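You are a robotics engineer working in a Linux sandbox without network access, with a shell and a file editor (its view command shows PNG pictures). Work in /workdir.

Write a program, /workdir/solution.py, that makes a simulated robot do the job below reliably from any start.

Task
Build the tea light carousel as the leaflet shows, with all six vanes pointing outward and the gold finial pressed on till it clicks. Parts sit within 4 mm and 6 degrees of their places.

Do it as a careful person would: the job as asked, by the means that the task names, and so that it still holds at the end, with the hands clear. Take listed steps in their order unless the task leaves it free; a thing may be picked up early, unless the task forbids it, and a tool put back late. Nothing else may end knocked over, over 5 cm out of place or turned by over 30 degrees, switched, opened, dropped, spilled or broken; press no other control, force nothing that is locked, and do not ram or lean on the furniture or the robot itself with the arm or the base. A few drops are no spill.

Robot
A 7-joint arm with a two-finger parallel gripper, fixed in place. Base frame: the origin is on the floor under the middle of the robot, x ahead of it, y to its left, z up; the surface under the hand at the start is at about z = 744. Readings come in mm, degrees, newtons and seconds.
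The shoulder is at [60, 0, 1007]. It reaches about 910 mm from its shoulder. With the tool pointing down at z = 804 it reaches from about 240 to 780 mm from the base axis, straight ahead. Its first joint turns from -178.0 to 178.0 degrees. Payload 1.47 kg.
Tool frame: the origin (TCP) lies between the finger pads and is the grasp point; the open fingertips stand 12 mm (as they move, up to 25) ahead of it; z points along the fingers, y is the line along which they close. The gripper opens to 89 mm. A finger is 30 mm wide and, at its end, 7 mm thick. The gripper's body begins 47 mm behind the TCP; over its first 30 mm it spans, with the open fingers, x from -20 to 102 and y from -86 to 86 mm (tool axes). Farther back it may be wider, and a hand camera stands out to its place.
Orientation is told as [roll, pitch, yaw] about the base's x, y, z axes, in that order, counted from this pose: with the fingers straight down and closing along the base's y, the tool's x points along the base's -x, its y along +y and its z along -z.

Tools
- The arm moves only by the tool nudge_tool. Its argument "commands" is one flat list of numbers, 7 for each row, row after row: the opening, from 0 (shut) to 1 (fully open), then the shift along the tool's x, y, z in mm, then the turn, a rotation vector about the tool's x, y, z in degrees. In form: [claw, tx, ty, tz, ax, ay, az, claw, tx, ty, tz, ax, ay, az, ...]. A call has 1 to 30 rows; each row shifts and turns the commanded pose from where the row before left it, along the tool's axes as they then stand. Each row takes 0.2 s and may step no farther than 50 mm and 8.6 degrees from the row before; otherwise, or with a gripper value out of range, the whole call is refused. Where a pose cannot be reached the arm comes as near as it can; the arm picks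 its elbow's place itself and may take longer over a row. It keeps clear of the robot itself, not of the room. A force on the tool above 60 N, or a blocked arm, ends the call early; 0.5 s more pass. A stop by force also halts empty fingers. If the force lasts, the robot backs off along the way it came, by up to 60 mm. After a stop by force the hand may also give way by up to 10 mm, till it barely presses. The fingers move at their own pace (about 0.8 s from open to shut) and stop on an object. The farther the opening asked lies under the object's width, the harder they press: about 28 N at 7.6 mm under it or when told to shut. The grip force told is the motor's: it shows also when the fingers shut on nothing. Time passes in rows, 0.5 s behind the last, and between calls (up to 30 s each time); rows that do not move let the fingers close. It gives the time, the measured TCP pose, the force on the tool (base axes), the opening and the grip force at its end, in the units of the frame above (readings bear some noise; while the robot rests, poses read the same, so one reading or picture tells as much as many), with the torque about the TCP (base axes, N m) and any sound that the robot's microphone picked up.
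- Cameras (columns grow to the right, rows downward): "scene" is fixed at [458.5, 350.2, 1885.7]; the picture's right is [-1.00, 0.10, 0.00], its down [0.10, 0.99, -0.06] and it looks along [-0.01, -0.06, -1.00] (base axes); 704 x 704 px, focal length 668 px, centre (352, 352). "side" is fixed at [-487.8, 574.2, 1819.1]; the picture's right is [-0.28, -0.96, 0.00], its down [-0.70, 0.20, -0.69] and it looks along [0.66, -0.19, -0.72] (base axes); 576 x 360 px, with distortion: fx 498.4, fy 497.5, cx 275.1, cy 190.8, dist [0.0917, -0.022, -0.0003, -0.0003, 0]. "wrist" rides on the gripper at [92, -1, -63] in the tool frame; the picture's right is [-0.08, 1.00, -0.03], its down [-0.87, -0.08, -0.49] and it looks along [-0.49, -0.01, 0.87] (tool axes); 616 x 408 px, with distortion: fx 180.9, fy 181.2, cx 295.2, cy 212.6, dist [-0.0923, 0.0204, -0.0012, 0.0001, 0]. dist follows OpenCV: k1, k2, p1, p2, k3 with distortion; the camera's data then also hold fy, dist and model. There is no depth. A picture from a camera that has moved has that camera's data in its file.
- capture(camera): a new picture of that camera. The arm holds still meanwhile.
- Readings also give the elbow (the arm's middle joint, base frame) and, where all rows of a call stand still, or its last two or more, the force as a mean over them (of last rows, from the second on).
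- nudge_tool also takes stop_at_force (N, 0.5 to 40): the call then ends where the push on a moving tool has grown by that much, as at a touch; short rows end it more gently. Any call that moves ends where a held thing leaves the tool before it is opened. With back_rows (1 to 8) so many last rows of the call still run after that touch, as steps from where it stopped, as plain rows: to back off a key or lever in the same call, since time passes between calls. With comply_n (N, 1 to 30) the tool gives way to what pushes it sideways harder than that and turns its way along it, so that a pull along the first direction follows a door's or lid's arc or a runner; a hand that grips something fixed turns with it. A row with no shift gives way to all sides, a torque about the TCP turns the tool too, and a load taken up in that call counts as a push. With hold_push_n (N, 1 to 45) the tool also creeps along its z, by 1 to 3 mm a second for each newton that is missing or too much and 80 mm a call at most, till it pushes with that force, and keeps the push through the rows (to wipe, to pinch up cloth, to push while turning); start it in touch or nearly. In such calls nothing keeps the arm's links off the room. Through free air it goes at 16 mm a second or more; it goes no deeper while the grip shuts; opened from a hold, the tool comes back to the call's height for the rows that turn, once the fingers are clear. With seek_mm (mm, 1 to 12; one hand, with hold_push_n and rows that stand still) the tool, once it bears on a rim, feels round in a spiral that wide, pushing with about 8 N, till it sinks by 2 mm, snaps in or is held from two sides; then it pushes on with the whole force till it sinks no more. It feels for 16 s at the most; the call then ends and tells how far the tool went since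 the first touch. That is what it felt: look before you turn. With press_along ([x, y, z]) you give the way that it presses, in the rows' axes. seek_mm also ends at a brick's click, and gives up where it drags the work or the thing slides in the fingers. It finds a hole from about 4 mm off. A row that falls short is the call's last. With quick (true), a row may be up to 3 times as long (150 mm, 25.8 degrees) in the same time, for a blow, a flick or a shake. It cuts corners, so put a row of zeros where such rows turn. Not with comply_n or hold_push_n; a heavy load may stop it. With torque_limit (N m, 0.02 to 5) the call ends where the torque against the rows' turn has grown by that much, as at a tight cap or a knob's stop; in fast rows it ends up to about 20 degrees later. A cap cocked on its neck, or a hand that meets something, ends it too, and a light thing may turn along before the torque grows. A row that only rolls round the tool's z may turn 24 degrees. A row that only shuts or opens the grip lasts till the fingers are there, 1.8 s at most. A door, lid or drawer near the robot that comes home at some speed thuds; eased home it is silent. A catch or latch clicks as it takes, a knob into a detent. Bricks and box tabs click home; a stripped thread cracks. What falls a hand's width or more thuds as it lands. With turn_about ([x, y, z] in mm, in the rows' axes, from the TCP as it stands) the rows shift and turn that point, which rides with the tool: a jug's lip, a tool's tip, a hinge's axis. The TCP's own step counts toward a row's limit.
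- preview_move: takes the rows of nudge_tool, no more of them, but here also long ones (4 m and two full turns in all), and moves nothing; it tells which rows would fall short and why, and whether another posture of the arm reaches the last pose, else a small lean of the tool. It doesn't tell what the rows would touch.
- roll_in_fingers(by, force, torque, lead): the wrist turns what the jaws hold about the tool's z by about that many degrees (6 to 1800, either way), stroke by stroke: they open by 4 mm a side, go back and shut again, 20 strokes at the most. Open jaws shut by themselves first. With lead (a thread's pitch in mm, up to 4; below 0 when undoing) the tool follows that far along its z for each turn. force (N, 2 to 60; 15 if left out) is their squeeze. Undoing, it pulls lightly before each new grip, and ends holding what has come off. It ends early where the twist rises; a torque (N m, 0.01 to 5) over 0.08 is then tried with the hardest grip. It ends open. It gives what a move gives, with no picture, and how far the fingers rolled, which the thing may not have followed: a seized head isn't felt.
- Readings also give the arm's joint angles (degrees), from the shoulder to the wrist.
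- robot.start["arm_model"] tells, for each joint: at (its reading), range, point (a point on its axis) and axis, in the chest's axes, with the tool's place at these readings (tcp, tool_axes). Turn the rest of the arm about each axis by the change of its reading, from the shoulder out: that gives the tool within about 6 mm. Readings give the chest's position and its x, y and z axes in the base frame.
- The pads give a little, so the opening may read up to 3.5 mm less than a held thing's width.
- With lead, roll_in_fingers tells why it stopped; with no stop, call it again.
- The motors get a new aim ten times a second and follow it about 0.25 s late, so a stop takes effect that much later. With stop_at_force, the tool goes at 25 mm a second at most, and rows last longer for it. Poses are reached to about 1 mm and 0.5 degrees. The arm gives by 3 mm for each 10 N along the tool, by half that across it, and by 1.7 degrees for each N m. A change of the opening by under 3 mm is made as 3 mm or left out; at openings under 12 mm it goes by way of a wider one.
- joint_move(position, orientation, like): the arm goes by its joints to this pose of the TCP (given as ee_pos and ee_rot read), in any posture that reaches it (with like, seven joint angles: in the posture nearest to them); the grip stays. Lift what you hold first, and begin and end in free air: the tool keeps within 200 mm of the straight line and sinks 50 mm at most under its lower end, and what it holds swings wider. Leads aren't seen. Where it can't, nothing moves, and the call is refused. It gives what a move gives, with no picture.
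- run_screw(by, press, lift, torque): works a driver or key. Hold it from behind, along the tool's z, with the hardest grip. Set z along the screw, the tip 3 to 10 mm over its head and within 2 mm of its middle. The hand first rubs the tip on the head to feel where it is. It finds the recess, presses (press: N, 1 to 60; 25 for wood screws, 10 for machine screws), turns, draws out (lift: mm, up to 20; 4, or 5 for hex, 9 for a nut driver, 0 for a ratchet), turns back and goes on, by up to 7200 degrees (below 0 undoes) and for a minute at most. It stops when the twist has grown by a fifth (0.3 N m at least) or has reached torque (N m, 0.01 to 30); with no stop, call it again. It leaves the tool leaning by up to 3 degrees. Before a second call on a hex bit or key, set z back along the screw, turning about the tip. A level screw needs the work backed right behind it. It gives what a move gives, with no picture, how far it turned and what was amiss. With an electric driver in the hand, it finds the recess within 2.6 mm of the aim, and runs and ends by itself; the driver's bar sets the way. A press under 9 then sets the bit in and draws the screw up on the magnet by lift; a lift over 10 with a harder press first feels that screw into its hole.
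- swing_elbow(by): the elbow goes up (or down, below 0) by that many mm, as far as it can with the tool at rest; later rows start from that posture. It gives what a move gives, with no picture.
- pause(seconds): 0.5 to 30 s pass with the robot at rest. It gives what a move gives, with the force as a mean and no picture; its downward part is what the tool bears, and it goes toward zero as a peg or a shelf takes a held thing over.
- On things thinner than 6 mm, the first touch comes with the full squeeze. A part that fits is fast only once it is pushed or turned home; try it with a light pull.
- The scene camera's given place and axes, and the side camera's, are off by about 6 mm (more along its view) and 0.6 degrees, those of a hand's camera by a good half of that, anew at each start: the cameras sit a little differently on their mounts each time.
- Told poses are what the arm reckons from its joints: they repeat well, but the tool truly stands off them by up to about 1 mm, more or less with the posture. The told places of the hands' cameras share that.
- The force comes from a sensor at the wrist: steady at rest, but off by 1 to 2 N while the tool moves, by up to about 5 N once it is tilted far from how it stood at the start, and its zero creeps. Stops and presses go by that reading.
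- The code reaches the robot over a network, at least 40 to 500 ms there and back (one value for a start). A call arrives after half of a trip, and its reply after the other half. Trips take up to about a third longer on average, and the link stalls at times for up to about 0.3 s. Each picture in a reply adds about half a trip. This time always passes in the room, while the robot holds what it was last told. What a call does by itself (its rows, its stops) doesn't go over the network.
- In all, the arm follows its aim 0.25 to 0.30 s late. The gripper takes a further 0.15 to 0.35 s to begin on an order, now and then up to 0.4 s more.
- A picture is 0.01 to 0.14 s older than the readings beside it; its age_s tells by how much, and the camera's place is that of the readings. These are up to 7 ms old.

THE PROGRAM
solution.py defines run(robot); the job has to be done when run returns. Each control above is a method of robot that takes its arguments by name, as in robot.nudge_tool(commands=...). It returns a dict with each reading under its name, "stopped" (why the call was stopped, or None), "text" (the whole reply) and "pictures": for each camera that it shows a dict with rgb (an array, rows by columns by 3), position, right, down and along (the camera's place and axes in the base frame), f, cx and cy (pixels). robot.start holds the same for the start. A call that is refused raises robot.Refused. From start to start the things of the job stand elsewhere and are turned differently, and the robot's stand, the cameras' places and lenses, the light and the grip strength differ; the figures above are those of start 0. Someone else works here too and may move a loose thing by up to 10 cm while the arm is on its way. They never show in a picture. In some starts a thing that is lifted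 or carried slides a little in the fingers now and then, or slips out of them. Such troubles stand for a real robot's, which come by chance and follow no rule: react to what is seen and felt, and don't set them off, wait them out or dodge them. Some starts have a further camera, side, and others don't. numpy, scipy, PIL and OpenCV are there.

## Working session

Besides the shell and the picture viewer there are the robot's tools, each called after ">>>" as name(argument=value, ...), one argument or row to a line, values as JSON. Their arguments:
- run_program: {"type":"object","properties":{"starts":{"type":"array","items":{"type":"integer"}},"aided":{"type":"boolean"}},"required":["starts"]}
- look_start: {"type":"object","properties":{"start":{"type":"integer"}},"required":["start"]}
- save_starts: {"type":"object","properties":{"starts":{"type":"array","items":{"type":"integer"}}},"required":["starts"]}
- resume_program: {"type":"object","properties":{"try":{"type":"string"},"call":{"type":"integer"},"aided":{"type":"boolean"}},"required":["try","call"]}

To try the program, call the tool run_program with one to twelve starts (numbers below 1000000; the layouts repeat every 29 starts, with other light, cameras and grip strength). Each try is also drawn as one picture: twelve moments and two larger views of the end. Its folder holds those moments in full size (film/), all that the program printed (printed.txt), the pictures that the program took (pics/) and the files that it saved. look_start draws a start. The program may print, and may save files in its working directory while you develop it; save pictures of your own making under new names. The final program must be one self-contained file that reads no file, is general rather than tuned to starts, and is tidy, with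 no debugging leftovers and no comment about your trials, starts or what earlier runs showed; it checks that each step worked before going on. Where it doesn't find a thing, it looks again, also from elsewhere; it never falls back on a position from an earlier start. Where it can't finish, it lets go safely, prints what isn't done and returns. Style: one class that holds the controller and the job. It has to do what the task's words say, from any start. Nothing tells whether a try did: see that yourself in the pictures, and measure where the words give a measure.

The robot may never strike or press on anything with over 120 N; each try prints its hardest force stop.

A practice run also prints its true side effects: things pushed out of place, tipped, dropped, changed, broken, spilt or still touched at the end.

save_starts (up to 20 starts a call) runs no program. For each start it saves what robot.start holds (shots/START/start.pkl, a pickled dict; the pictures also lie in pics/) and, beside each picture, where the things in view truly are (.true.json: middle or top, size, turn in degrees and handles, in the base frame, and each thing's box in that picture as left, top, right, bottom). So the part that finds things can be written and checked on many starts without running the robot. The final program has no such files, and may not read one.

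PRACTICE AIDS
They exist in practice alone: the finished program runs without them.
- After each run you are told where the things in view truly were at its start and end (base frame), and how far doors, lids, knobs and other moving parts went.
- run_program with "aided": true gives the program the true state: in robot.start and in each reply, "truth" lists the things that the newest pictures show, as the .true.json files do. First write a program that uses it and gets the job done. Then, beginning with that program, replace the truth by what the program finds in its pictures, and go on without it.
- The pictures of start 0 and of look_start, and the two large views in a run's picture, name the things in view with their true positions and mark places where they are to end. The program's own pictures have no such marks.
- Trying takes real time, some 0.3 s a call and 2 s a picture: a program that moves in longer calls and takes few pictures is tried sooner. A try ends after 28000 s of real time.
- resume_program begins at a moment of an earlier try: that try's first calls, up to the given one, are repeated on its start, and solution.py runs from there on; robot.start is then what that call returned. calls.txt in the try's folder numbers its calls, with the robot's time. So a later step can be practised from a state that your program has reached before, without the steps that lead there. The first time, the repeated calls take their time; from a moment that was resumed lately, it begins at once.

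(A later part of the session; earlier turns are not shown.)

>>> run_program(
  starts=[91,101,102,103,104,105,106,116,117,118,119,120],
)

```text
start 91: the program ran to its end; ended at 1113 s after 603 calls; force stops 0; side effects: none; picture: runs/038_start91/film.png
truly, at the start (base frame, mm): carousel base middle [595.0, 297.0, 755.0], turned -50.0 degrees; tea light middle [708.0, 19.0, 738.0], turned 155.0 degrees; tea light middle [301.0, 267.0, 738.0], turned 11.0 degrees; tea light middle [781.0, -103.0, 738.0], turned 23.0 degrees; tea light middle [371.0, 223.0, 738.0], turned 124.0 degrees; carousel spindle middle [642.0, 141.0, 837.0], turned -31.0 degrees; turntable middle [270.0, 366.0, 744.0], turned -26.0 degrees; fir tree middle [778.0, 188.0, 759.0], turned 85.0 degrees; fir tree middle [494.0, -21.0, 759.0], turned -60.0 degrees; fir tree middle [584.0, -18.0, 759.0], turned -98.0 degrees; fir tree middle [416.0, 75.0, 759.0], turned -173.0 degrees; vane hub middle [434.0, 263.0, 738.0], turned 150.0 degrees; wooden vane middle [412.0, 632.0, 737.0], turned 74.0 degrees; wooden vane middle [123.0, 577.0, 737.0], turned -68.0 degrees; wooden vane middle [272.0, 752.0, 737.0], turned 72.0 degrees; wooden vane middle [237.0, 500.0, 737.0], turned 33.0 degrees
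truly, at the end (base frame, mm): carousel base middle [595.0, 297.0, 755.0], turned -50.0 degrees; tea light middle [588.0, 213.0, 758.0], turned -175.0 degrees; tea light middle [678.0, 291.0, 758.0], turned 68.0 degrees; tea light middle [511.0, 304.0, 758.0], turned -29.0 degrees; tea light middle [601.0, 381.0, 758.0], turned 164.0 degrees; carousel spindle middle [594.0, 298.0, 851.0], turned -25.0 degrees; turntable middle [594.0, 297.0, 803.0], turned -113.0 degrees; fir tree middle [607.0, 329.0, 824.0], turned -83.0 degrees; fir tree middle [562.0, 311.0, 824.0], turned 127.0 degrees; fir tree middle [581.0, 266.0, 824.0], turned 47.0 degrees; fir tree middle [626.0, 284.0, 824.0], turned 165.0 degrees; vane hub middle [594.0, 298.0, 931.0], turned -109.0 degrees; wooden vane middle [660.0, 310.0, 939.0], turned 11.0 degrees; wooden vane middle [616.0, 361.0, 939.0], turned 71.0 degrees; wooden vane middle [529.0, 285.0, 939.0], turned -169.0 degrees; wooden vane middle [638.0, 247.0, 939.0], turned -49.0 degrees

start 101: the program ran to its end; ended at 1254 s after 740 calls; force stops 0; side effects: none; picture: runs/038_start101/film.png
truly, at the start (base frame, mm): carousel base middle [557.0, 184.0, 768.0], turned -54.0 degrees; tea light middle [251.0, 200.0, 751.0], turned 91.0 degrees; tea light middle [541.0, -197.0, 751.0], turned 144.0 degrees; tea light middle [702.0, -10.0, 751.0], turned 43.0 degrees; tea light middle [731.0, -59.0, 751.0], turned 0.0 degrees; carousel spindle middle [612.0, -47.0, 847.0], turned -31.0 degrees; turntable middle [348.0, 173.0, 757.0], turned -134.0 degrees; fir tree middle [609.0, -236.0, 771.0], turned -131.0 degrees; fir tree middle [669.0, -127.0, 771.0], turned 58.0 degrees; fir tree middle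 [653.0, 62.0, 771.0], turned 104.0 degrees; fir tree middle [819.0, -191.0, 771.0], turned 77.0 degrees; vane hub middle [513.0, -103.0, 751.0], turned 64.0 degrees; wooden vane middle [488.0, 462.0, 751.0], turned -56.0 degrees; wooden vane middle [417.0, 624.0, 751.0], turned -178.0 degrees; wooden vane middle [225.0, 339.0, 751.0], turned 124.0 degrees; wooden vane middle [417.0, 386.0, 769.0], turned 31.0 degrees
truly, at the end (base frame, mm): carousel base middle [557.0, 184.0, 768.0], turned -54.0 degrees; tea light middle [637.0, 171.0, 771.0], turned 145.0 degrees; tea light middle [570.0, 264.0, 771.0], turned 148.0 degrees; tea light middle [545.0, 103.0, 771.0], turned -56.0 degrees; tea light middle [477.0, 196.0, 771.0], turned 113.0 degrees; carousel spindle middle [557.0, 184.0, 861.0], turned -54.0 degrees; turntable middle [558.0, 184.0, 814.0], turned -115.0 degrees; fir tree middle [572.0, 214.0, 834.0], turned 24.0 degrees; fir tree middle [544.0, 154.0, 835.0], turned -117.0 degrees; fir tree middle [588.0, 169.0, 834.0], turned 135.0 degrees; fir tree middle [528.0, 198.0, 835.0], turned 35.0 degrees; vane hub middle [558.0, 184.0, 938.0], turned -5.0 degrees; wooden vane middle [595.0, 236.0, 945.0], turned 55.0 degrees; wooden vane middle [531.0, 242.0, 946.0], turned 115.0 degrees; wooden vane middle [493.0, 190.0, 946.0], turned 175.0 degrees; wooden vane middle [520.0, 131.0, 946.0], turned -125.0 degrees

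start 102: the program ran to its end; ended at 1070 s after 609 calls; force stops 0; side effects: none; picture: runs/038_start102/film.png
truly, at the start (base frame, mm): carousel base middle [458.0, -161.0, 768.0], turned -96.0 degrees; tea light middle [517.0, -405.0, 752.0], turned 47.0 degrees; tea light middle [363.0, -484.0, 752.0], turned -179.0 degrees; tea light middle [264.0, -476.0, 752.0], turned -151.0 degrees; tea light middle [288.0, -598.0, 752.0], turned -44.0 degrees; carousel spindle middle [439.0, -361.0, 847.0], turned -127.0 degrees; turntable middle [395.0, 82.0, 757.0], turned -85.0 degrees; fir tree middle [617.0, -240.0, 771.0], turned 105.0 degrees; fir tree middle [368.0, -551.0, 771.0], turned -172.0 degrees; fir tree middle [272.0, -531.0, 771.0], turned 98.0 degrees; fir tree middle [413.0, -416.0, 771.0], turned -30.0 degrees; vane hub middle [269.0, -378.0, 752.0], turned 160.0 degrees; wooden vane middle [641.0, 188.0, 770.0], turned -22.0 degrees; wooden vane middle [643.0, 286.0, 751.0], turned 149.0 degrees; wooden vane middle [603.0, 94.0, 770.0], turned -22.0 degrees; wooden vane middle [653.0, -45.0, 751.0], turned 91.0 degrees
truly, at the end (base frame, mm): carousel base middle [458.0, -161.0, 768.0], turned -96.0 degrees; tea light middle [395.0, -212.0, 771.0], turned -6.0 degrees; tea light middle [522.0, -110.0, 771.0], turned -162.0 degrees; tea light middle [508.0, -224.0, 771.0], turned -113.0 degrees; tea light middle [407.0, -97.0, 771.0], turned -75.0 degrees; carousel spindle middle [459.0, -161.0, 860.0], turned -74.0 degrees; turntable middle [459.0, -161.0, 814.0], turned -159.0 degrees; fir tree middle [490.0, -149.0, 834.0], turned -136.0 degrees; fir tree middle [429.0, -173.0, 835.0], turned -6.0 degrees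; fir tree middle [447.0, -130.0, 834.0], turned -46.0 degrees; fir tree middle [471.0, -192.0, 834.0], turned 30.0 degrees; vane hub middle [461.0, -161.0, 937.0], turned -112.0 degrees; wooden vane middle [436.0, -221.0, 945.0], turned -112.0 degrees; wooden vane middle [525.0, -153.0, 944.0], turned 8.0 degrees; wooden vane middle [500.0, -212.0, 944.0], turned -52.0 degrees; wooden vane middle [421.0, -110.0, 946.0], turned 128.0 degrees

start 103: the program ran to its end; ended at 1079 s after 596 calls; force stops 0; side effects: none; picture: runs/038_start103/film.png
truly, at the start (base frame, mm): carousel base middle [419.0, 192.0, 768.0], turned -96.0 degrees; tea light middle [549.0, -286.0, 752.0], turned -97.0 degrees; tea light middle [538.0, -92.0, 752.0], turned 157.0 degrees; tea light middle [235.0, 260.0, 752.0], turned -47.0 degrees; tea light middle [603.0, 146.0, 752.0], turned 152.0 degrees; carousel spindle middle [499.0, 47.0, 848.0], turned 163.0 degrees; turntable middle [245.0, 377.0, 758.0], turned 176.0 degrees; fir tree middle [339.0, -72.0, 772.0], turned 169.0 degrees; fir tree middle [760.0, -137.0, 772.0], turned -174.0 degrees; fir tree middle [276.0, -2.0, 772.0], turned -50.0 degrees; fir tree middle [458.0, -224.0, 772.0], turned -46.0 degrees; vane hub middle [471.0, -103.0, 752.0], turned -51.0 degrees; wooden vane middle [664.0, 472.0, 751.0], turned -28.0 degrees; wooden vane middle [523.0, 580.0, 751.0], turned 76.0 degrees; wooden vane middle [338.0, 714.0, 751.0], turned 110.0 degrees; wooden vane middle [446.0, 439.0, 770.0], turned 7.0 degrees
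truly, at the end (base frame, mm): carousel base middle [419.0, 192.0, 768.0], turned -95.0 degrees; tea light middle [356.0, 140.0, 771.0], turned -116.0 degrees; tea light middle [470.0, 130.0, 771.0], turned 127.0 degrees; tea light middle [481.0, 244.0, 771.0], turned -20.0 degrees; tea light middle [366.0, 255.0, 771.0], turned -165.0 degrees; carousel spindle middle [419.0, 193.0, 861.0], turned -125.0 degrees; turntable middle [419.0, 193.0, 815.0], turned 161.0 degrees; fir tree middle [450.0, 181.0, 835.0], turned 89.0 degrees; fir tree middle [408.0, 162.0, 835.0], turned -152.0 degrees; fir tree middle [430.0, 225.0, 835.0], turned 19.0 degrees; fir tree middle [388.0, 204.0, 835.0], turned 132.0 degrees; vane hub middle [419.0, 193.0, 938.0], turned 38.0 degrees; wooden vane middle [368.0, 153.0, 947.0], turned -142.0 degrees; wooden vane middle [429.0, 129.0, 947.0], turned -82.0 degrees; wooden vane middle [470.0, 233.0, 946.0], turned 38.0 degrees; wooden vane middle [479.0, 169.0, 946.0], turned -22.0 degrees

start 104: the program ran to its end; ended at 1125 s after 624 calls; force stops 0; side effects: none; picture: runs/038_start104/film.png
truly, at the start (base frame, mm): carousel base middle [439.0, -73.0, 762.0], turned -97.0 degrees; tea light middle [240.0, -82.0, 745.0], turned 89.0 degrees; tea light middle [226.0, -180.0, 745.0], turned 36.0 degrees; tea light middle [277.0, -3.0, 745.0], turned -98.0 degrees; tea light middle [576.0, -396.0, 745.0], turned -5.0 degrees; carousel spindle middle [358.0, -231.0, 846.0], turned -70.0 degrees; turntable middle [379.0, 138.0, 751.0], turned -115.0 degrees; fir tree middle [234.0, -407.0, 767.0], turned -148.0 degrees; fir tree middle [590.0, -304.0, 767.0], turned -147.0 degrees; fir tree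 middle [428.0, -484.0, 767.0], turned -66.0 degrees; fir tree middle [460.0, -349.0, 767.0], turned 20.0 degrees; vane hub middle [281.0, 272.0, 745.0], turned 160.0 degrees; wooden vane middle [657.0, 308.0, 745.0], turned 117.0 degrees; wooden vane middle [628.0, 105.0, 744.0], turned 85.0 degrees; wooden vane middle [502.0, 421.0, 744.0], turned -42.0 degrees; wooden vane middle [365.0, 301.0, 744.0], turned 95.0 degrees
truly, at the end (base frame, mm): carousel base middle [439.0, -73.0, 762.0], turned -97.0 degrees; tea light middle [507.0, -21.0, 765.0], turned 98.0 degrees; tea light middle [371.0, -124.0, 765.0], turned 57.0 degrees; tea light middle [491.0, -140.0, 765.0], turned -119.0 degrees; tea light middle [387.0, -5.0, 765.0], turned 77.0 degrees; carousel spindle middle [439.0, -73.0, 860.0], turned -110.0 degrees; turntable middle [439.0, -73.0, 812.0], turned 37.0 degrees; fir tree middle [461.0, -101.0, 832.0], turned -141.0 degrees; fir tree middle [418.0, -46.0, 833.0], turned 70.0 degrees; fir tree middle [412.0, -95.0, 833.0], turned 121.0 degrees; fir tree middle [467.0, -52.0, 833.0], turned 118.0 degrees; vane hub middle [439.0, -74.0, 941.0], turned 52.0 degrees; wooden vane middle [506.0, -84.0, 949.0], turned -8.0 degrees; wooden vane middle [481.0, -21.0, 950.0], turned 52.0 degrees; wooden vane middle [464.0, -137.0, 949.0], turned -68.0 degrees; wooden vane middle [372.0, -64.0, 949.0], turned 172.0 degrees

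start 105: the program ran to its end; ended at 1279 s after 635 calls; force stops 0; side effects: none; picture: runs/038_start105/film.png
truly, at the start (base frame, mm): carousel base middle [489.0, 231.0, 766.0], turned -33.0 degrees; tea light middle [726.0, 209.0, 750.0], turned 1.0 degrees; tea light middle [512.0, -21.0, 750.0], turned 60.0 degrees; tea light middle [607.0, 116.0, 750.0], turned 153.0 degrees; tea light middle [359.0, 136.0, 750.0], turned -78.0 degrees; carousel spindle middle [669.0, 19.0, 844.0], turned -156.0 degrees; turntable middle [298.0, 270.0, 756.0], turned 144.0 degrees; fir tree middle [599.0, -23.0, 770.0], turned -57.0 degrees; fir tree middle [707.0, -99.0, 770.0], turned 45.0 degrees; fir tree middle [711.0, -50.0, 770.0], turned 19.0 degrees; fir tree middle [811.0, 1.0, 770.0], turned 138.0 degrees; vane hub middle [667.0, -230.0, 750.0], turned 52.0 degrees; wooden vane middle [264.0, 610.0, 750.0], turned 61.0 degrees; wooden vane middle [429.0, 657.0, 750.0], turned 136.0 degrees; wooden vane middle [661.0, 332.0, 750.0], turned -74.0 degrees; wooden vane middle [424.0, 481.0, 768.0], turned 47.0 degrees
truly, at the end (base frame, mm): carousel base middle [489.0, 231.0, 766.0], turned -33.0 degrees; tea light middle [411.0, 216.0, 769.0], turned 117.0 degrees; tea light middle [505.0, 153.0, 769.0], turned -20.0 degrees; tea light middle [473.0, 309.0, 769.0], turned -153.0 degrees; tea light middle [567.0, 247.0, 769.0], turned 9.0 degrees; carousel spindle middle [489.0, 231.0, 857.0], turned 174.0 degrees; turntable middle [489.0, 231.0, 812.0], turned 164.0 degrees; fir tree middle [498.0, 262.0, 832.0], turned -102.0 degrees; fir tree middle [480.0, 200.0, 832.0], turned 44.0 degrees; fir tree middle [520.0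, 222.0, 832.0], turned -74.0 degrees; fir tree middle [458.0, 240.0, 832.0], turned 78.0 degrees; vane hub middle [490.0, 231.0, 932.0], turned -125.0 degrees; wooden vane middle [427.0, 237.0, 940.0], turned 175.0 degrees; wooden vane middle [526.0, 283.0, 940.0], turned 55.0 degrees; wooden vane middle [453.0, 180.0, 940.0], turned -125.0 degrees; wooden vane middle [552.0, 226.0, 940.0], turned -5.0 degrees

start 106: the program ran to its end; ended at 1201 s after 687 calls; force stops 0; side effects: none; picture: runs/038_start106/film.png
truly, at the start (base frame, mm): carousel base middle [393.0, 145.0, 772.0], turned 48.0 degrees; tea light middle [357.0, -167.0, 756.0], turned -28.0 degrees; tea light middle [506.0, -188.0, 756.0], turned 107.0 degrees; tea light middle [678.0, -107.0, 756.0], turned -96.0 degrees; tea light middle [358.0, 657.0, 756.0], turned 77.0 degrees; carousel spindle middle [586.0, -41.0, 852.0], turned 111.0 degrees; turntable middle [329.0, 337.0, 762.0], turned -52.0 degrees; fir tree middle [485.0, -123.0, 776.0], turned 3.0 degrees; fir tree middle [741.0, -110.0, 776.0], turned -153.0 degrees; fir tree middle [516.0, -9.0, 776.0], turned -22.0 degrees; fir tree middle [664.0, 119.0, 776.0], turned 146.0 degrees; vane hub middle [340.0, -65.0, 756.0], turned -90.0 degrees; wooden vane middle [263.0, 538.0, 755.0], turned 55.0 degrees; wooden vane middle [547.0, 654.0, 755.0], turned 78.0 degrees; wooden vane middle [281.0, 426.0, 755.0], turned 175.0 degrees; wooden vane middle [662.0, 491.0, 755.0], turned -49.0 degrees
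truly, at the end (base frame, mm): carousel base middle [393.0, 145.0, 772.0], turned 48.0 degrees; tea light middle [474.0, 149.0, 775.0], turned 51.0 degrees; tea light middle [389.0, 225.0, 775.0], turned 36.0 degrees; tea light middle [397.0, 64.0, 775.0], turned -79.0 degrees; tea light middle [311.0, 140.0, 775.0], turned 22.0 degrees; carousel spindle middle [392.0, 144.0, 865.0], turned 141.0 degrees; turntable middle [392.0, 145.0, 819.0], turned -119.0 degrees; fir tree middle [409.0, 174.0, 839.0], turned 62.0 degrees; fir tree middle [376.0, 115.0, 839.0], turned -35.0 degrees; fir tree middle [422.0, 128.0, 839.0], turned -7.0 degrees; fir tree middle [363.0, 161.0, 839.0], turned 13.0 degrees; vane hub middle [393.0, 144.0, 943.0], turned 2.0 degrees; wooden vane middle [358.0, 199.0, 950.0], turned 122.0 degrees; wooden vane middle [362.0, 87.0, 950.0], turned -118.0 degrees; wooden vane middle [423.0, 202.0, 950.0], turned 62.0 degrees; wooden vane middle [427.0, 90.0, 950.0], turned -58.0 degrees

start 116: the program ran to its end; ended at 1212 s after 658 calls; force stops 0; side effects: none; picture: runs/038_start116/film.png
truly, at the start (base frame, mm): carousel base middle [442.0, 252.0, 768.0], turned -61.0 degrees; tea light middle [382.0, 38.0, 752.0], turned -78.0 degrees; tea light middle [493.0, 11.0, 752.0], turned -113.0 degrees; tea light middle [734.0, -77.0, 752.0], turned -41.0 degrees; tea light middle [640.0, 216.0, 752.0], turned -46.0 degrees; carousel spindle middle [532.0, 98.0, 849.0], turned -13.0 degrees; turntable middle [290.0, 362.0, 758.0], turned -31.0 degrees; fir tree middle [746.0, 195.0, 772.0], turned -70.0 degrees; fir tree middle [799.0, 241.0, 772.0], turned 22.0 degrees; fir tree middle [677.0, 71.0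, 772.0], turned -96.0 degrees; fir tree middle [592.0, -26.0, 772.0], turned -133.0 degrees; vane hub middle [148.0, 638.0, 752.0], turned 43.0 degrees; wooden vane middle [239.0, 443.0, 751.0], turned -142.0 degrees; wooden vane middle [136.0, 472.0, 751.0], turned -121.0 degrees; wooden vane middle [578.0, 310.0, 751.0], turned -67.0 degrees; wooden vane middle [371.0, 523.0, 770.0], turned 52.0 degrees
truly, at the end (base frame, mm): carousel base middle [442.0, 252.0, 768.0], turned -61.0 degrees; tea light middle [465.0, 331.0, 771.0], turned -6.0 degrees; tea light middle [521.0, 229.0, 771.0], turned -87.0 degrees; tea light middle [420.0, 173.0, 771.0], turned -126.0 degrees; tea light middle [364.0, 274.0, 771.0], turned 32.0 degrees; carousel spindle middle [442.0, 252.0, 862.0], turned 29.0 degrees; turntable middle [443.0, 252.0, 815.0], turned 166.0 degrees; fir tree middle [410.0, 260.0, 836.0], turned -157.0 degrees; fir tree middle [435.0, 220.0, 836.0], turned 56.0 degrees; fir tree middle [475.0, 245.0, 836.0], turned 161.0 degrees; fir tree middle [451.0, 285.0, 836.0], turned -12.0 degrees; vane hub middle [442.0, 252.0, 940.0], turned -80.0 degrees; wooden vane middle [431.0, 316.0, 948.0], turned 100.0 degrees; wooden vane middle [392.0, 210.0, 948.0], turned -140.0 degrees; wooden vane middle [504.0, 229.0, 948.0], turned -20.0 degrees; wooden vane middle [453.0, 188.0, 948.0], turned -80.0 degrees

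start 117: the program ran to its end; ended at 1413 s after 677 calls; force stops 0; side effects: none; picture: runs/038_start117/film.png
truly, at the start (base frame, mm): carousel base middle [492.0, 111.0, 767.0], turned -98.0 degrees; tea light middle [298.0, -192.0, 750.0], turned -135.0 degrees; tea light middle [429.0, -369.0, 750.0], turned -98.0 degrees; tea light middle [421.0, -276.0, 750.0], turned -154.0 degrees; tea light middle [601.0, -405.0, 750.0], turned -43.0 degrees; carousel spindle middle [449.0, -111.0, 849.0], turned -30.0 degrees; turntable middle [387.0, 374.0, 756.0], turned 145.0 degrees; fir tree middle [703.0, 152.0, 771.0], turned -23.0 degrees; fir tree middle [645.0, 85.0, 771.0], turned -85.0 degrees; fir tree middle [342.0, -288.0, 771.0], turned -164.0 degrees; fir tree middle [505.0, -294.0, 771.0], turned -105.0 degrees; vane hub middle [625.0, 605.0, 750.0], turned 86.0 degrees; wooden vane middle [665.0, 256.0, 749.0], turned 72.0 degrees; wooden vane middle [407.0, 571.0, 749.0], turned 118.0 degrees; wooden vane middle [608.0, 455.0, 756.0], turned 80.0 degrees; wooden vane middle [345.0, 194.0, 749.0], turned -86.0 degrees
truly, at the end (base frame, mm): carousel base middle [492.0, 111.0, 767.0], turned -98.0 degrees; tea light middle [559.0, 161.0, 770.0], turned -19.0 degrees; tea light middle [442.0, 178.0, 770.0], turned -92.0 degrees; tea light middle [542.0, 43.0, 770.0], turned -159.0 degrees; tea light middle [424.0, 60.0, 770.0], turned -32.0 degrees; carousel spindle middle [492.0, 110.0, 863.0], turned -65.0 degrees; turntable middle [492.0, 110.0, 815.0], turned 66.0 degrees; fir tree middle [461.0, 124.0, 836.0], turned -20.0 degrees; fir tree middle [524.0, 96.0, 836.0], turned -33.0 degrees; fir tree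 middle [478.0, 79.0, 836.0], turned 46.0 degrees; fir tree middle [506.0, 141.0, 836.0], turned 111.0 degrees; vane hub middle [492.0, 110.0, 942.0], turned 52.0 degrees; wooden vane middle [533.0, 162.0, 950.0], turned 52.0 degrees; wooden vane middle [516.0, 48.0, 950.0], turned -68.0 degrees; wooden vane middle [468.0, 172.0, 950.0], turned 112.0 degrees; wooden vane middle [558.0, 100.0, 950.0], turned -8.0 degrees

start 118: the program ran to its end; ended at 1222 s after 622 calls; force stops 0; side effects: none; picture: runs/038_start118/film.png
truly, at the start (base frame, mm): carousel base middle [518.0, -104.0, 768.0], turned 119.0 degrees; tea light middle [581.0, -396.0, 752.0], turned -168.0 degrees; tea light middle [327.0, -212.0, 752.0], turned -51.0 degrees; tea light middle [575.0, -538.0, 752.0], turned 161.0 degrees; tea light middle [318.0, -388.0, 752.0], turned -121.0 degrees; carousel spindle middle [538.0, -311.0, 847.0], turned 167.0 degrees; turntable middle [286.0, -23.0, 758.0], turned 46.0 degrees; fir tree middle [362.0, -348.0, 772.0], turned 120.0 degrees; fir tree middle [312.0, -142.0, 772.0], turned 123.0 degrees; fir tree middle [431.0, -349.0, 772.0], turned -55.0 degrees; fir tree middle [375.0, -573.0, 772.0], turned 130.0 degrees; vane hub middle [328.0, 189.0, 752.0], turned 131.0 degrees; wooden vane middle [366.0, 99.0, 751.0], turned 161.0 degrees; wooden vane middle [324.0, 318.0, 751.0], turned 124.0 degrees; wooden vane middle [436.0, 435.0, 751.0], turned 90.0 degrees; wooden vane middle [605.0, 227.0, 751.0], turned -77.0 degrees
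truly, at the end (base frame, mm): carousel base middle [518.0, -104.0, 768.0], turned 119.0 degrees; tea light middle [497.0, -181.0, 771.0], turned -94.0 degrees; tea light middle [596.0, -126.0, 771.0], turned 5.0 degrees; tea light middle [440.0, -82.0, 771.0], turned -109.0 degrees; tea light middle [539.0, -26.0, 771.0], turned -104.0 degrees; carousel spindle middle [518.0, -104.0, 860.0], turned 77.0 degrees; turntable middle [518.0, -103.0, 814.0], turned -62.0 degrees; fir tree middle [533.0, -133.0, 834.0], turned 86.0 degrees; fir tree middle [547.0, -88.0, 834.0], turned -136.0 degrees; fir tree middle [502.0, -74.0, 834.0], turned 120.0 degrees; fir tree middle [489.0, -119.0, 834.0], turned 1.0 degrees; vane hub middle [518.0, -104.0, 936.0], turned -167.0 degrees; wooden vane middle [456.0, -117.0, 944.0], turned -167.0 degrees; wooden vane middle [537.0, -43.0, 944.0], turned 72.0 degrees; wooden vane middle [499.0, -165.0, 944.0], turned -107.0 degrees; wooden vane middle [581.0, -90.0, 944.0], turned 13.0 degrees

start 119: the program ran to its end; ended at 1108 s after 618 calls; force stops 0; side effects: none; picture: runs/038_start119/film.png
truly, at the start (base frame, mm): carousel base middle [273.0, 329.0, 755.0], turned -142.0 degrees; tea light middle [452.0, 183.0, 739.0], turned -180.0 degrees; tea light middle [517.0, 405.0, 739.0], turned -65.0 degrees; tea light middle [627.0, 448.0, 739.0], turned -89.0 degrees; tea light middle [759.0, 125.0, 739.0], turned 117.0 degrees; carousel spindle middle [494.0, 267.0, 837.0], turned 114.0 degrees; turntable middle [101.0, 470.0, 745.0], turned 169.0 degrees; fir tree middle [478.0, 496.0, 759.0], turned 76.0 degrees; fir tree middle [384.0, 161.0, 759.0], turned 8.0 degrees; fir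 tree middle [621.0, 246.0, 759.0], turned -80.0 degrees; fir tree middle [588.0, 324.0, 759.0], turned 24.0 degrees; vane hub middle [1.0, 499.0, 739.0], turned 59.0 degrees; wooden vane middle [129.0, 788.0, 738.0], turned 71.0 degrees; wooden vane middle [-79.0, 732.0, 738.0], turned 79.0 degrees; wooden vane middle [178.0, 676.0, 738.0], turned -110.0 degrees; wooden vane middle [-105.0, 587.0, 738.0], turned -114.0 degrees
truly, at the end (base frame, mm): carousel base middle [273.0, 329.0, 755.0], turned -142.0 degrees; tea light middle [284.0, 410.0, 758.0], turned -108.0 degrees; tea light middle [356.0, 319.0, 758.0], turned -141.0 degrees; tea light middle [263.0, 246.0, 758.0], turned 51.0 degrees; tea light middle [191.0, 339.0, 758.0], turned 95.0 degrees; carousel spindle middle [273.0, 329.0, 850.0], turned 128.0 degrees; turntable middle [273.0, 329.0, 803.0], turned -173.0 degrees; fir tree middle [277.0, 295.0, 823.0], turned -176.0 degrees; fir tree middle [269.0, 363.0, 823.0], turned 96.0 degrees; fir tree middle [307.0, 333.0, 823.0], turned -165.0 degrees; fir tree middle [240.0, 325.0, 823.0], turned -120.0 degrees; vane hub middle [273.0, 329.0, 929.0], turned 109.0 degrees; wooden vane middle [294.0, 266.0, 937.0], turned -71.0 degrees; wooden vane middle [230.0, 279.0, 937.0], turned -131.0 degrees; wooden vane middle [208.0, 341.0, 937.0], turned 169.0 degrees; wooden vane middle [252.0, 391.0, 936.0], turned 109.0 degrees

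start 120: the program ran to its end; ended at 1142 s after 623 calls; force stops 0; side effects: none; picture: runs/038_start120/film.png
truly, at the start (base frame, mm): carousel base middle [595.0, 297.0, 755.0], turned -50.0 degrees; tea light middle [708.0, 19.0, 738.0], turned 155.0 degrees; tea light middle [301.0, 267.0, 738.0], turned 11.0 degrees; tea light middle [781.0, -103.0, 738.0], turned 23.0 degrees; tea light middle [371.0, 223.0, 738.0], turned 124.0 degrees; carousel spindle middle [642.0, 141.0, 837.0], turned -31.0 degrees; turntable middle [270.0, 366.0, 744.0], turned -26.0 degrees; fir tree middle [778.0, 188.0, 759.0], turned 85.0 degrees; fir tree middle [494.0, -21.0, 759.0], turned -60.0 degrees; fir tree middle [584.0, -18.0, 759.0], turned -98.0 degrees; fir tree middle [416.0, 75.0, 759.0], turned -173.0 degrees; vane hub middle [434.0, 263.0, 738.0], turned 150.0 degrees; wooden vane middle [409.0, 637.0, 737.0], turned 76.0 degrees; wooden vane middle [124.0, 576.0, 737.0], turned -68.0 degrees; wooden vane middle [272.0, 752.0, 737.0], turned 72.0 degrees; wooden vane middle [237.0, 509.0, 737.0], turned 31.0 degrees
truly, at the end (base frame, mm): carousel base middle [595.0, 297.0, 755.0], turned -50.0 degrees; tea light middle [588.0, 213.0, 758.0], turned -168.0 degrees; tea light middle [678.0, 290.0, 758.0], turned 65.0 degrees; tea light middle [511.0, 304.0, 758.0], turned -100.0 degrees; tea light middle [601.0, 381.0, 758.0], turned 148.0 degrees; carousel spindle middle [596.0, 296.0, 851.0], turned 59.0 degrees; turntable middle [595.0, 297.0, 803.0], turned -66.0 degrees; fir tree middle [581.0, 328.0, 824.0], turned -39.0 degrees; fir tree middle [564.0, 283.0, 824.0], turned 177.0 degrees; fir tree middle [610.0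, 265.0, 823.0], turned 91.0 degrees; fir tree middle [628.0, 310.0, 824.0], turned -151.0 degrees; vane hub middle [597.0, 296.0, 931.0], turned 143.0 degrees; wooden vane middle [658.0, 321.0, 938.0], turned 23.0 degrees; wooden vane middle [588.0, 229.0, 938.0], turned -97.0 degrees; wooden vane middle [535.0, 270.0, 939.0], turned -157.0 degrees; wooden vane middle [605.0, 362.0, 939.0], turned 83.0 degrees
```

```bash
cd /workdir; dev/q 038 | cut -c1-170
```

```text
## 038_start101
fini 384 PD; fini finial (1 to go): a vane is not where it was seen.
fini 402 survey {'vane': 2}
vane vane (6 to go): a vane was not found.
vane 525 PD; vane 595 recognise vane {} False 0.36 [ 407. -138. 751.] [0. 0. 0.] -0.97
vane vane (2 to go): a vane is not where it was seen.
vane 644 recognise vane {} False 0.33 [352. -43. 751.] [0. 0. 0.] -0.97
vane vane (1 to go): a vane is not where it was seen.
vane 667 recognise vane {} False 0.17 [ 508. -269. 760.] [0. 0. 0.] 0.75
vane vane (1 to go): a vane is not where it was seen.
vane 723 lean [ 3.05 1.42 185.92]
vane 737 lean [ 0.66 -0.21 186.26]
vane END None cpu 164 real 1322
## 038_start102
vane 439 feel False off [ 0.99 -0.17 9.83] F [-0.8, -0.2, 0.2]
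vane 540 OTHERWAY vane -0.86
vane 543 OTHERWAY vane -0.86
vane 549 PD; vane 592 lean [ 3.13 0.39 184.52]
vane 606 lean [ 2.49 -0.3 184.65]
vane END None cpu 146 real 1208
## 038_start103
vane 427 PD; vane 579 lean [ 2.61 0.75 186.17]
vane 593 lean [ 0.85 0.52 186.64]
vane END None cpu 136 real 1179
## 038_start104
vane 423 PD; vane vane (1 to go): there is no room to seat the vane as it is held.
vane 562 PD; vane 608 lean [ 1.91 -0.42 195.4 ]
vane 621 lean [ -0.06 -1.23 195.43]
vane END None cpu 143 real 1221
## 038_start105
tea 58 recognise tea light {} True 0.58 [608. 114. 744.] [-0.11 -0.05 0. ] 1.0
fini finial (1 to go): a finial is not where it was seen.
fini 380 PD; vane 461 PD; vane 618 lean [ 2.43 0.16 181.6 ]
vane 632 lean [ 0.35 0.05 181.7 ]
vane END None cpu 138 real 1301
## 038_start106
vane 405 PD; vane vane (6 to go): the fingers missed the vane.
vane 425 feel False off [-1.4 -1.15 -9.68] F [0.1, 0.4, 0.2]
vane 444 PD; vane 520 PD; vane 537 PD; vane 637 recognise vane {} True 0.946 [475. -88. 766.] [23.71 5.21 -0.1 ] 0.85
vane 671 lean [ 2.62 -1.11 186.09]
vane 684 lean [ 0.5 0.2 186.11]
vane END None cpu 168 real 1311
## 038_start116
tea tea light (3 to go): a tea light is not where it was seen.
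fini 373 PD; fini 401 feel False off [ 0.4 -0.51 9.63] F [-0.3, -0.4, 0.9]
vane 434 PD; vane 453 PD; vane 641 lean [ 2.94 1.56 187.72]
vane 655 lean [ 0.38 0.05 187.71]
vane END None cpu 148 real 1302
## 038_start117
tree  ! 243 left the tool ['heard: thud'] [-0.6, 0.4, 0.7]
tree 287 recognise tree {} True 0.63 [ 485. -256. 755.] [-59.15 46.3 0.01] -0.15
tree 291 recognise tree {} True 0.57 [ 485. -256. 755.] [ 0.06 -0.02 -0.01] -0.15
tree 322 recognise tree {} True 0.6 [703. 152. 742.] [-1.05 1.93 -0.02] 1.0
vane 464 PD; vane 603 PD; vane 619 PD; vane 630 recognise vane {} True 0.83 [ 533. -264. 762.] [22.36 0.1 1.19] 0.86
vane 660 lean [ 2.61 1.42 192.05]
vane 674 lean [ 0.34 -0.11 192.26]
vane END None cpu 175 real 1434
## 038_start118
tree  ! 311 left the tool ['heard: thud'] [-0.3, 0.5, -0.5]
vane 565 PD; vane 605 lean [ 2.75 -1.01 184.2 ]
vane 619 lean [ 0.22 -0.28 184.08]
vane END None cpu 134 real 1238
## 038_start119
vane 397 PD; vane 413 PD; vane 601 lean [ 1.88 2.67 189.85]
vane 615 lean [ -0.18 0.13 190.07]
vane END None cpu 133 real 1187
## 038_start120
tree 289 TURN tree 144.4
fini 374 PD; vane 424 PD; vane 607 lean [ 2.73 -1.2 191.67]
vane 620 lean [ 2.23 -1.39 191.79]
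vane END None cpu 142 real 1242
## 038_start91
hub hub (1 to go): a hub is not where it was seen.
fini 368 PD; vane 418 PD; vane 600 lean [ 0.15 0.38 192.38]
vane END None cpu 132 real 1194
```

```bash
cd /workdir; dev/w 38 101 585 700 | grep -v "feel True\|bearer\|inhand" | head -40; dev/w 38 106 395 446 | grep -v "bearer" ; dev/w 38 102 592 606;  dev/x "
near([(38,101,595,'vane',110),(38,101,644,'vane',110),(38,101,667,'vane',110)]+[(38,106,n,'vane',70) for n in [n for n in Run((38,106)).L if 410<n<426][-3:]],400,3)"
```

```text
588 seat 0.82 [ 0.16 -0.25 0.1 ] [-1.88 2.5 0.32]
588 ===== vane
588 plan True inf cpu 0.0
588 plan False 21.81 az -36 z [ 0.51 -0.72 -0.47] gc 11.3 cpu 0.4
595 recognise vane {} False 0.36 [ 407. -138. 751.] [0. 0. 0.] -0.97
vane (2 to go): a vane is not where it was seen.
611 survey {}
611 ===== vane
611 plan True 11.77 az -106 z [-0.41 0.4 -0.82] gc 2.3 cpu 0.5
616 recognise vane {} True 1.03 [465. 41. 762.] [ 0.37 -0.71 0.02] 0.86
616 recognise vane {'reach': 12, 'least': 0.7} False 0.1 [352. -43. 751.] [0. 0. 0.] -0.97
616 plan True 11.62 az -106 z [-0.41 0.4 -0.82] gc 2.3 cpu 0.4
620 fingers 0.0 10.3 28.1 F [-0.1, -1.0, 0.3]
633 fingers 15.33 15.6 0.1 F [0.0, -0.8, 0.3]
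638 seat 0.82 [0.16 0.02 0.17] [-1.81 2.52 0.73]
638 ===== vane
638 plan True inf cpu 0.0
638 plan False 11.89 az -52 z [ 0.29 -0.69 -0.66] gc 7.5 cpu 0.4
644 recognise vane {} False 0.33 [352. -43. 751.] [0. 0. 0.] -0.97
vane (1 to go): a vane is not where it was seen.
659 survey {}
659 ===== vane
659 plan True 16.61 az -45 z [ 0.53 0.4 -0.75] gc 3.4 cpu 0.6
667 recognise vane {} False 0.17 [ 508. -269. 760.] [0. 0. 0.] 0.75
vane (1 to go): a vane is not where it was seen.
685 survey {}
685 ===== vane
685 plan True 16.92 az 119 z [ 0.58 -0. -0.82] gc 2.3 cpu 0.5
691 recognise vane {} True 1.04 [248. 302. 762.] [ 0.08 1.36 -0.01] 0.86
691 plan True 16.99 az 124 z [ 0.49 0.14 -0.86] gc 2.4 cpu 0.5
694 recognise vane {} True 1.05 [248. 302. 762.] [ 0.1 0. -0.01] 0.86
694 plan True 15.55 az 124 z [ 0.49 0.14 -0.86] gc 2.4 cpu 0.4
698 fingers 0.0 10.3 27.8 F [-0.5, 0.0, 0.2]
399 recognise vane {} True 1.06 [536. 610. 766.] [ 0.31 -1.06 -0.01] 0.86
399 plan True inf cpu 1.3
399 plan False 3.41 az 88 z [ 0.49 0.1 -0.87] gc 1.9 cpu 0.3
402 feel True off [-0.03 -0.19 0.44] F [0.3, 0.3, 0.3]
403 fingers 0.0 10.8 28.2 F [0.4, 0.2, 0.4]
405 PUTDOWN
409 feel True off [ 0.01 -0.24 0.58] F [-0.5, 0.6, 1.5]
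410 fingers 44.35 44.4 0.0 F [0.2, 0.2, 0.1]
411 ===== vane
411 plan True inf cpu 0.0
411 plan False 19.91 az 131 z [ 0.06 0.27 -0.96] gc 8.1 cpu 0.4
419 recognise vane {} True 0.89 [634. 526. 766.] [-0.69 0.15 -0.02] 0.86
419 plan True inf cpu 0.0
419 plan False 17.36 az 130 z [ 0.06 0.27 -0.96] gc 8.1 cpu 0.3
422 feel True off [-0.35 0.11 -0.24] F [0.2, 0.3, 0.1]
423 fingers 0.0 0.0 22.4 F [-0.1, 0.4, 4.8]
424 fingers 22.26 22.1 0.1 F [0.0, 0.1, 0.1]
vane (6 to go): the fingers missed the vane.
425 feel False off [-1.4 -1.15 -9.68] F [0.1, 0.4, 0.2]
430 survey {}
430 ===== vane
430 plan True inf cpu 0.0
430 plan False 29.25 az -4 z [ 0.5 -0.04 -0.87] gc 27.2 SWING 45 cpu 0.3
438 recognise vane {} True 1.07 [634. 524. 765.] [-0.2 -1.21 -0.01] 0.85
438 plan True inf cpu 0.0
438 plan False 28.91 az -4 z [ 0.5 -0.03 -0.87] gc 27.2 SWING 45 cpu 0.3
441 feel True off [ 0.01 0.47 -0.11] F [0.2, 0.6, 0.1]
442 fingers 0.0 10.8 27.7 F [-0.3, -0.2, 3.6]
443 inhand False [ 0.57 -0.1 0.26] [1.08 0.7 0.12]
444 PUTDOWN
592 bearer [-0.18 -0.17 0.52] [ 0.01 0.02 -0.01] tilt [ 0.02 -0. ] [0.6 0.64]
592 bearer [-0.37 0.05 -0.56] [ 0.25 0.47 -0.1 ] tilt [1.05 0.04] [0.64 0.7 ]
592 lean [ 3.13 0.39 184.52]
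595 feel True off [-0.45 -0.49 -0.36] F [-0.2, -0.3, -0.1]
596 fingers 27.33 27.5 0.1 F [-0.2, 0.1, -0.3]
597 fingers 23.33 23.5 0.0 F [-0.3, -0.1, 0.1]
598 fingers 19.33 19.7 0.0 F [-0.1, -0.1, -0.1]
599 fingers 29.33 29.6 0.1 F [0.0, -0.1, -0.3]
606 bearer [0.31 0.2 0.05] [ 0. -0.01 0.07] tilt [ 0.01 -0. ] [0.6 0.64]
606 bearer [-0.62 -0.7 0.14] [ 0.02 -0.07 -0. ] tilt [0.97 0.03] [0.66 0.72]
606 lean [ 2.49 -0.3 184.65]
```

View /workdir/v/a.png

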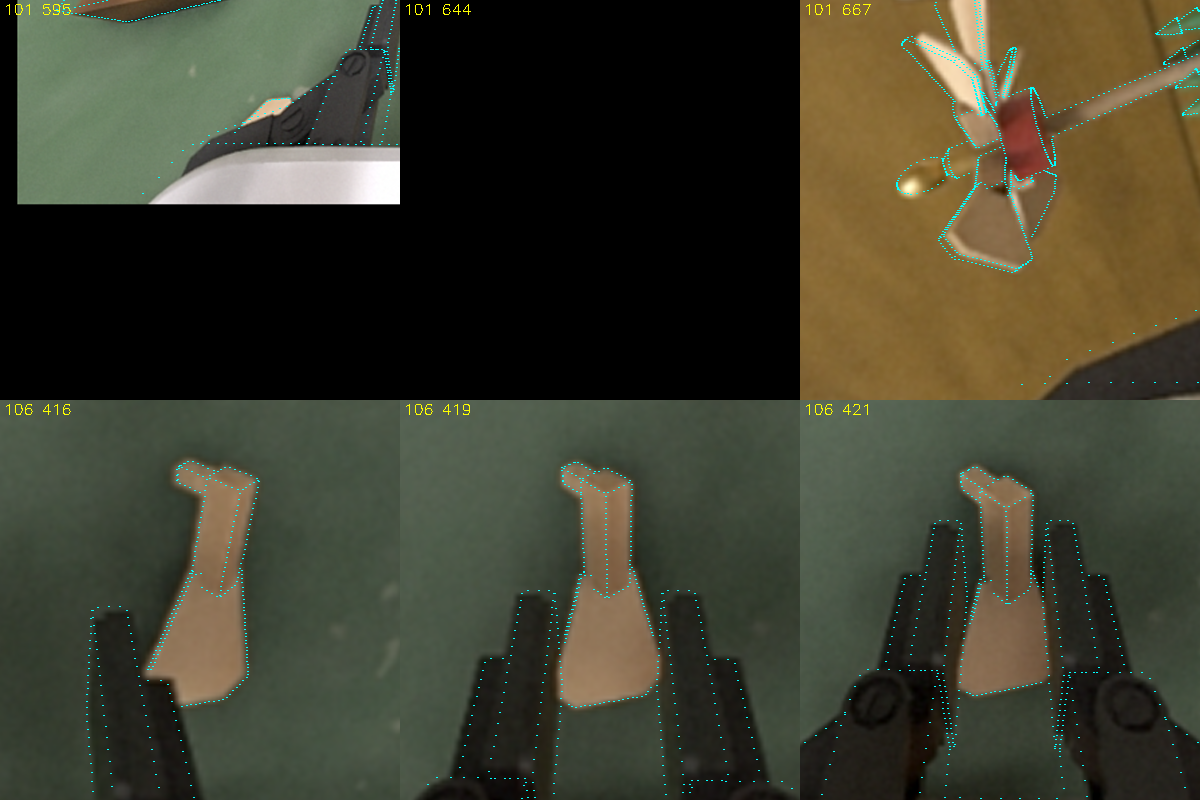

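```bash
cd /workdir; dev/w 38 101 384 425 | head -20; dev/x "
R=Run((38,101));ns=[(n,e['cam'][0],len([t for t in e['before']['things'] if t[0]=='vane']),len([t for t in e['after']['things'] if t[0]=='vane'])) for n,e in R.L.items() if e['by']=='overviews'];print(ns)
ims=[]
for n,c,a,b in [x for x in ns[1:] if x[2]!=x[3]][:8]:
    j,v=R.at(n,'after');im=overlay(v,[(t.kind.shape,t.pose) for t in j.loose('vane')],v.size/2,300,400);cv2.putText(im,str(n),(3,14),0,0.5,(0,255,255));ims.append(im)
cv2.imwrite('v/a.png',mont(ims,4))"
```

```text
384 PUTDOWN
388 feel True off [0.65 0.26 0.62] F [-0.6, -0.1, 0.0]
389 fingers 53.03 52.4 0.1 F [-0.2, -0.3, 0.2]
390 ===== finial
390 plan True 10.47 az -105 z [-0.16 -0.58 -0.8 ] gc 1.4 cpu 0.3
396 recognise finial {} True 0.89 [ 552. -183. 754.] [ 2.83 -2.05 -0.01] 0.0
finial (1 to go): a vane is not where it was seen.
397 feel True off [ 0.08 -0.43 0.28] F [0.2, -0.9, 0.8]
402 survey {'vane': 2}
402 ===== finial
402 plan True 10.42 az -104 z [-0.15 -0.58 -0.8 ] gc 1.4 cpu 0.2
409 recognise finial {} True 0.927 [ 552. -184. 754.] [ 0.06 -0.09 -0.01] -0.0
409 plan True 9.89 az -104 z [-0.15 -0.58 -0.8 ] gc 1.4 cpu 0.2
412 feel True off [ 0.09 0.07 -0.33] F [0.3, -1.0, 0.7]
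413 fingers 0.0 19.4 27.8 F [0.4, -1.0, 0.9]
421 bearer [ 0.14 -0.93 -0.89] [ 0.25 0.07 -0.33] tilt [0.14 0. ] [0.66 0.76]
423 feel True off [0.12 0.91 0.16] F [-0.1, -0.6, 0.0]
424 bearer [0.03 0.01 0.09] [ 0.23 -0.03 -0.15] tilt [ 0.11 -0.23] [0.68 0.75 0.57]
425 feel True off [0.43 0.64 0.01] F [-0.6, -0.7, 0.1]
[(3, 's', 0, 4), (6, 's', 4, 5), (9, 'w', 5, 5), (11, 'w', 5, 5), (13, 'w', 5, 6), (15, 'w', 6, 6), (18, 'w', 6, 6), (37, 's', 0, 4), (40, 's', 4, 5), (43, 'w', 5, 5), (45, 'w', 5, 6), (47, 'w', 6, 6), (49, 'w', 6, 6), (52, 'w', 6, 6), (399, 's', 5, 4), (402, 's', 4, 4), (444, 's', 4, 4), (447, 's', 4, 4), (451, 'w', 4, 5), (453, 'w', 5, 6), (599, 's', 5, 5), (602, 's', 5, 5), (607, 'w', 5, 5), (611, 'w', 5, 6), (647, 's', 5, 5), (650, 's', 5, 5), (655, 'w', 5, 5), (659, 'w', 5, 6), (670, 's', 5, 5), (673, 's', 5, 5), (678, 'w', 5, 5), (680, 'w', 5, 5), (685, 'w', 5, 6), (740, 's', 6, 6)]
```

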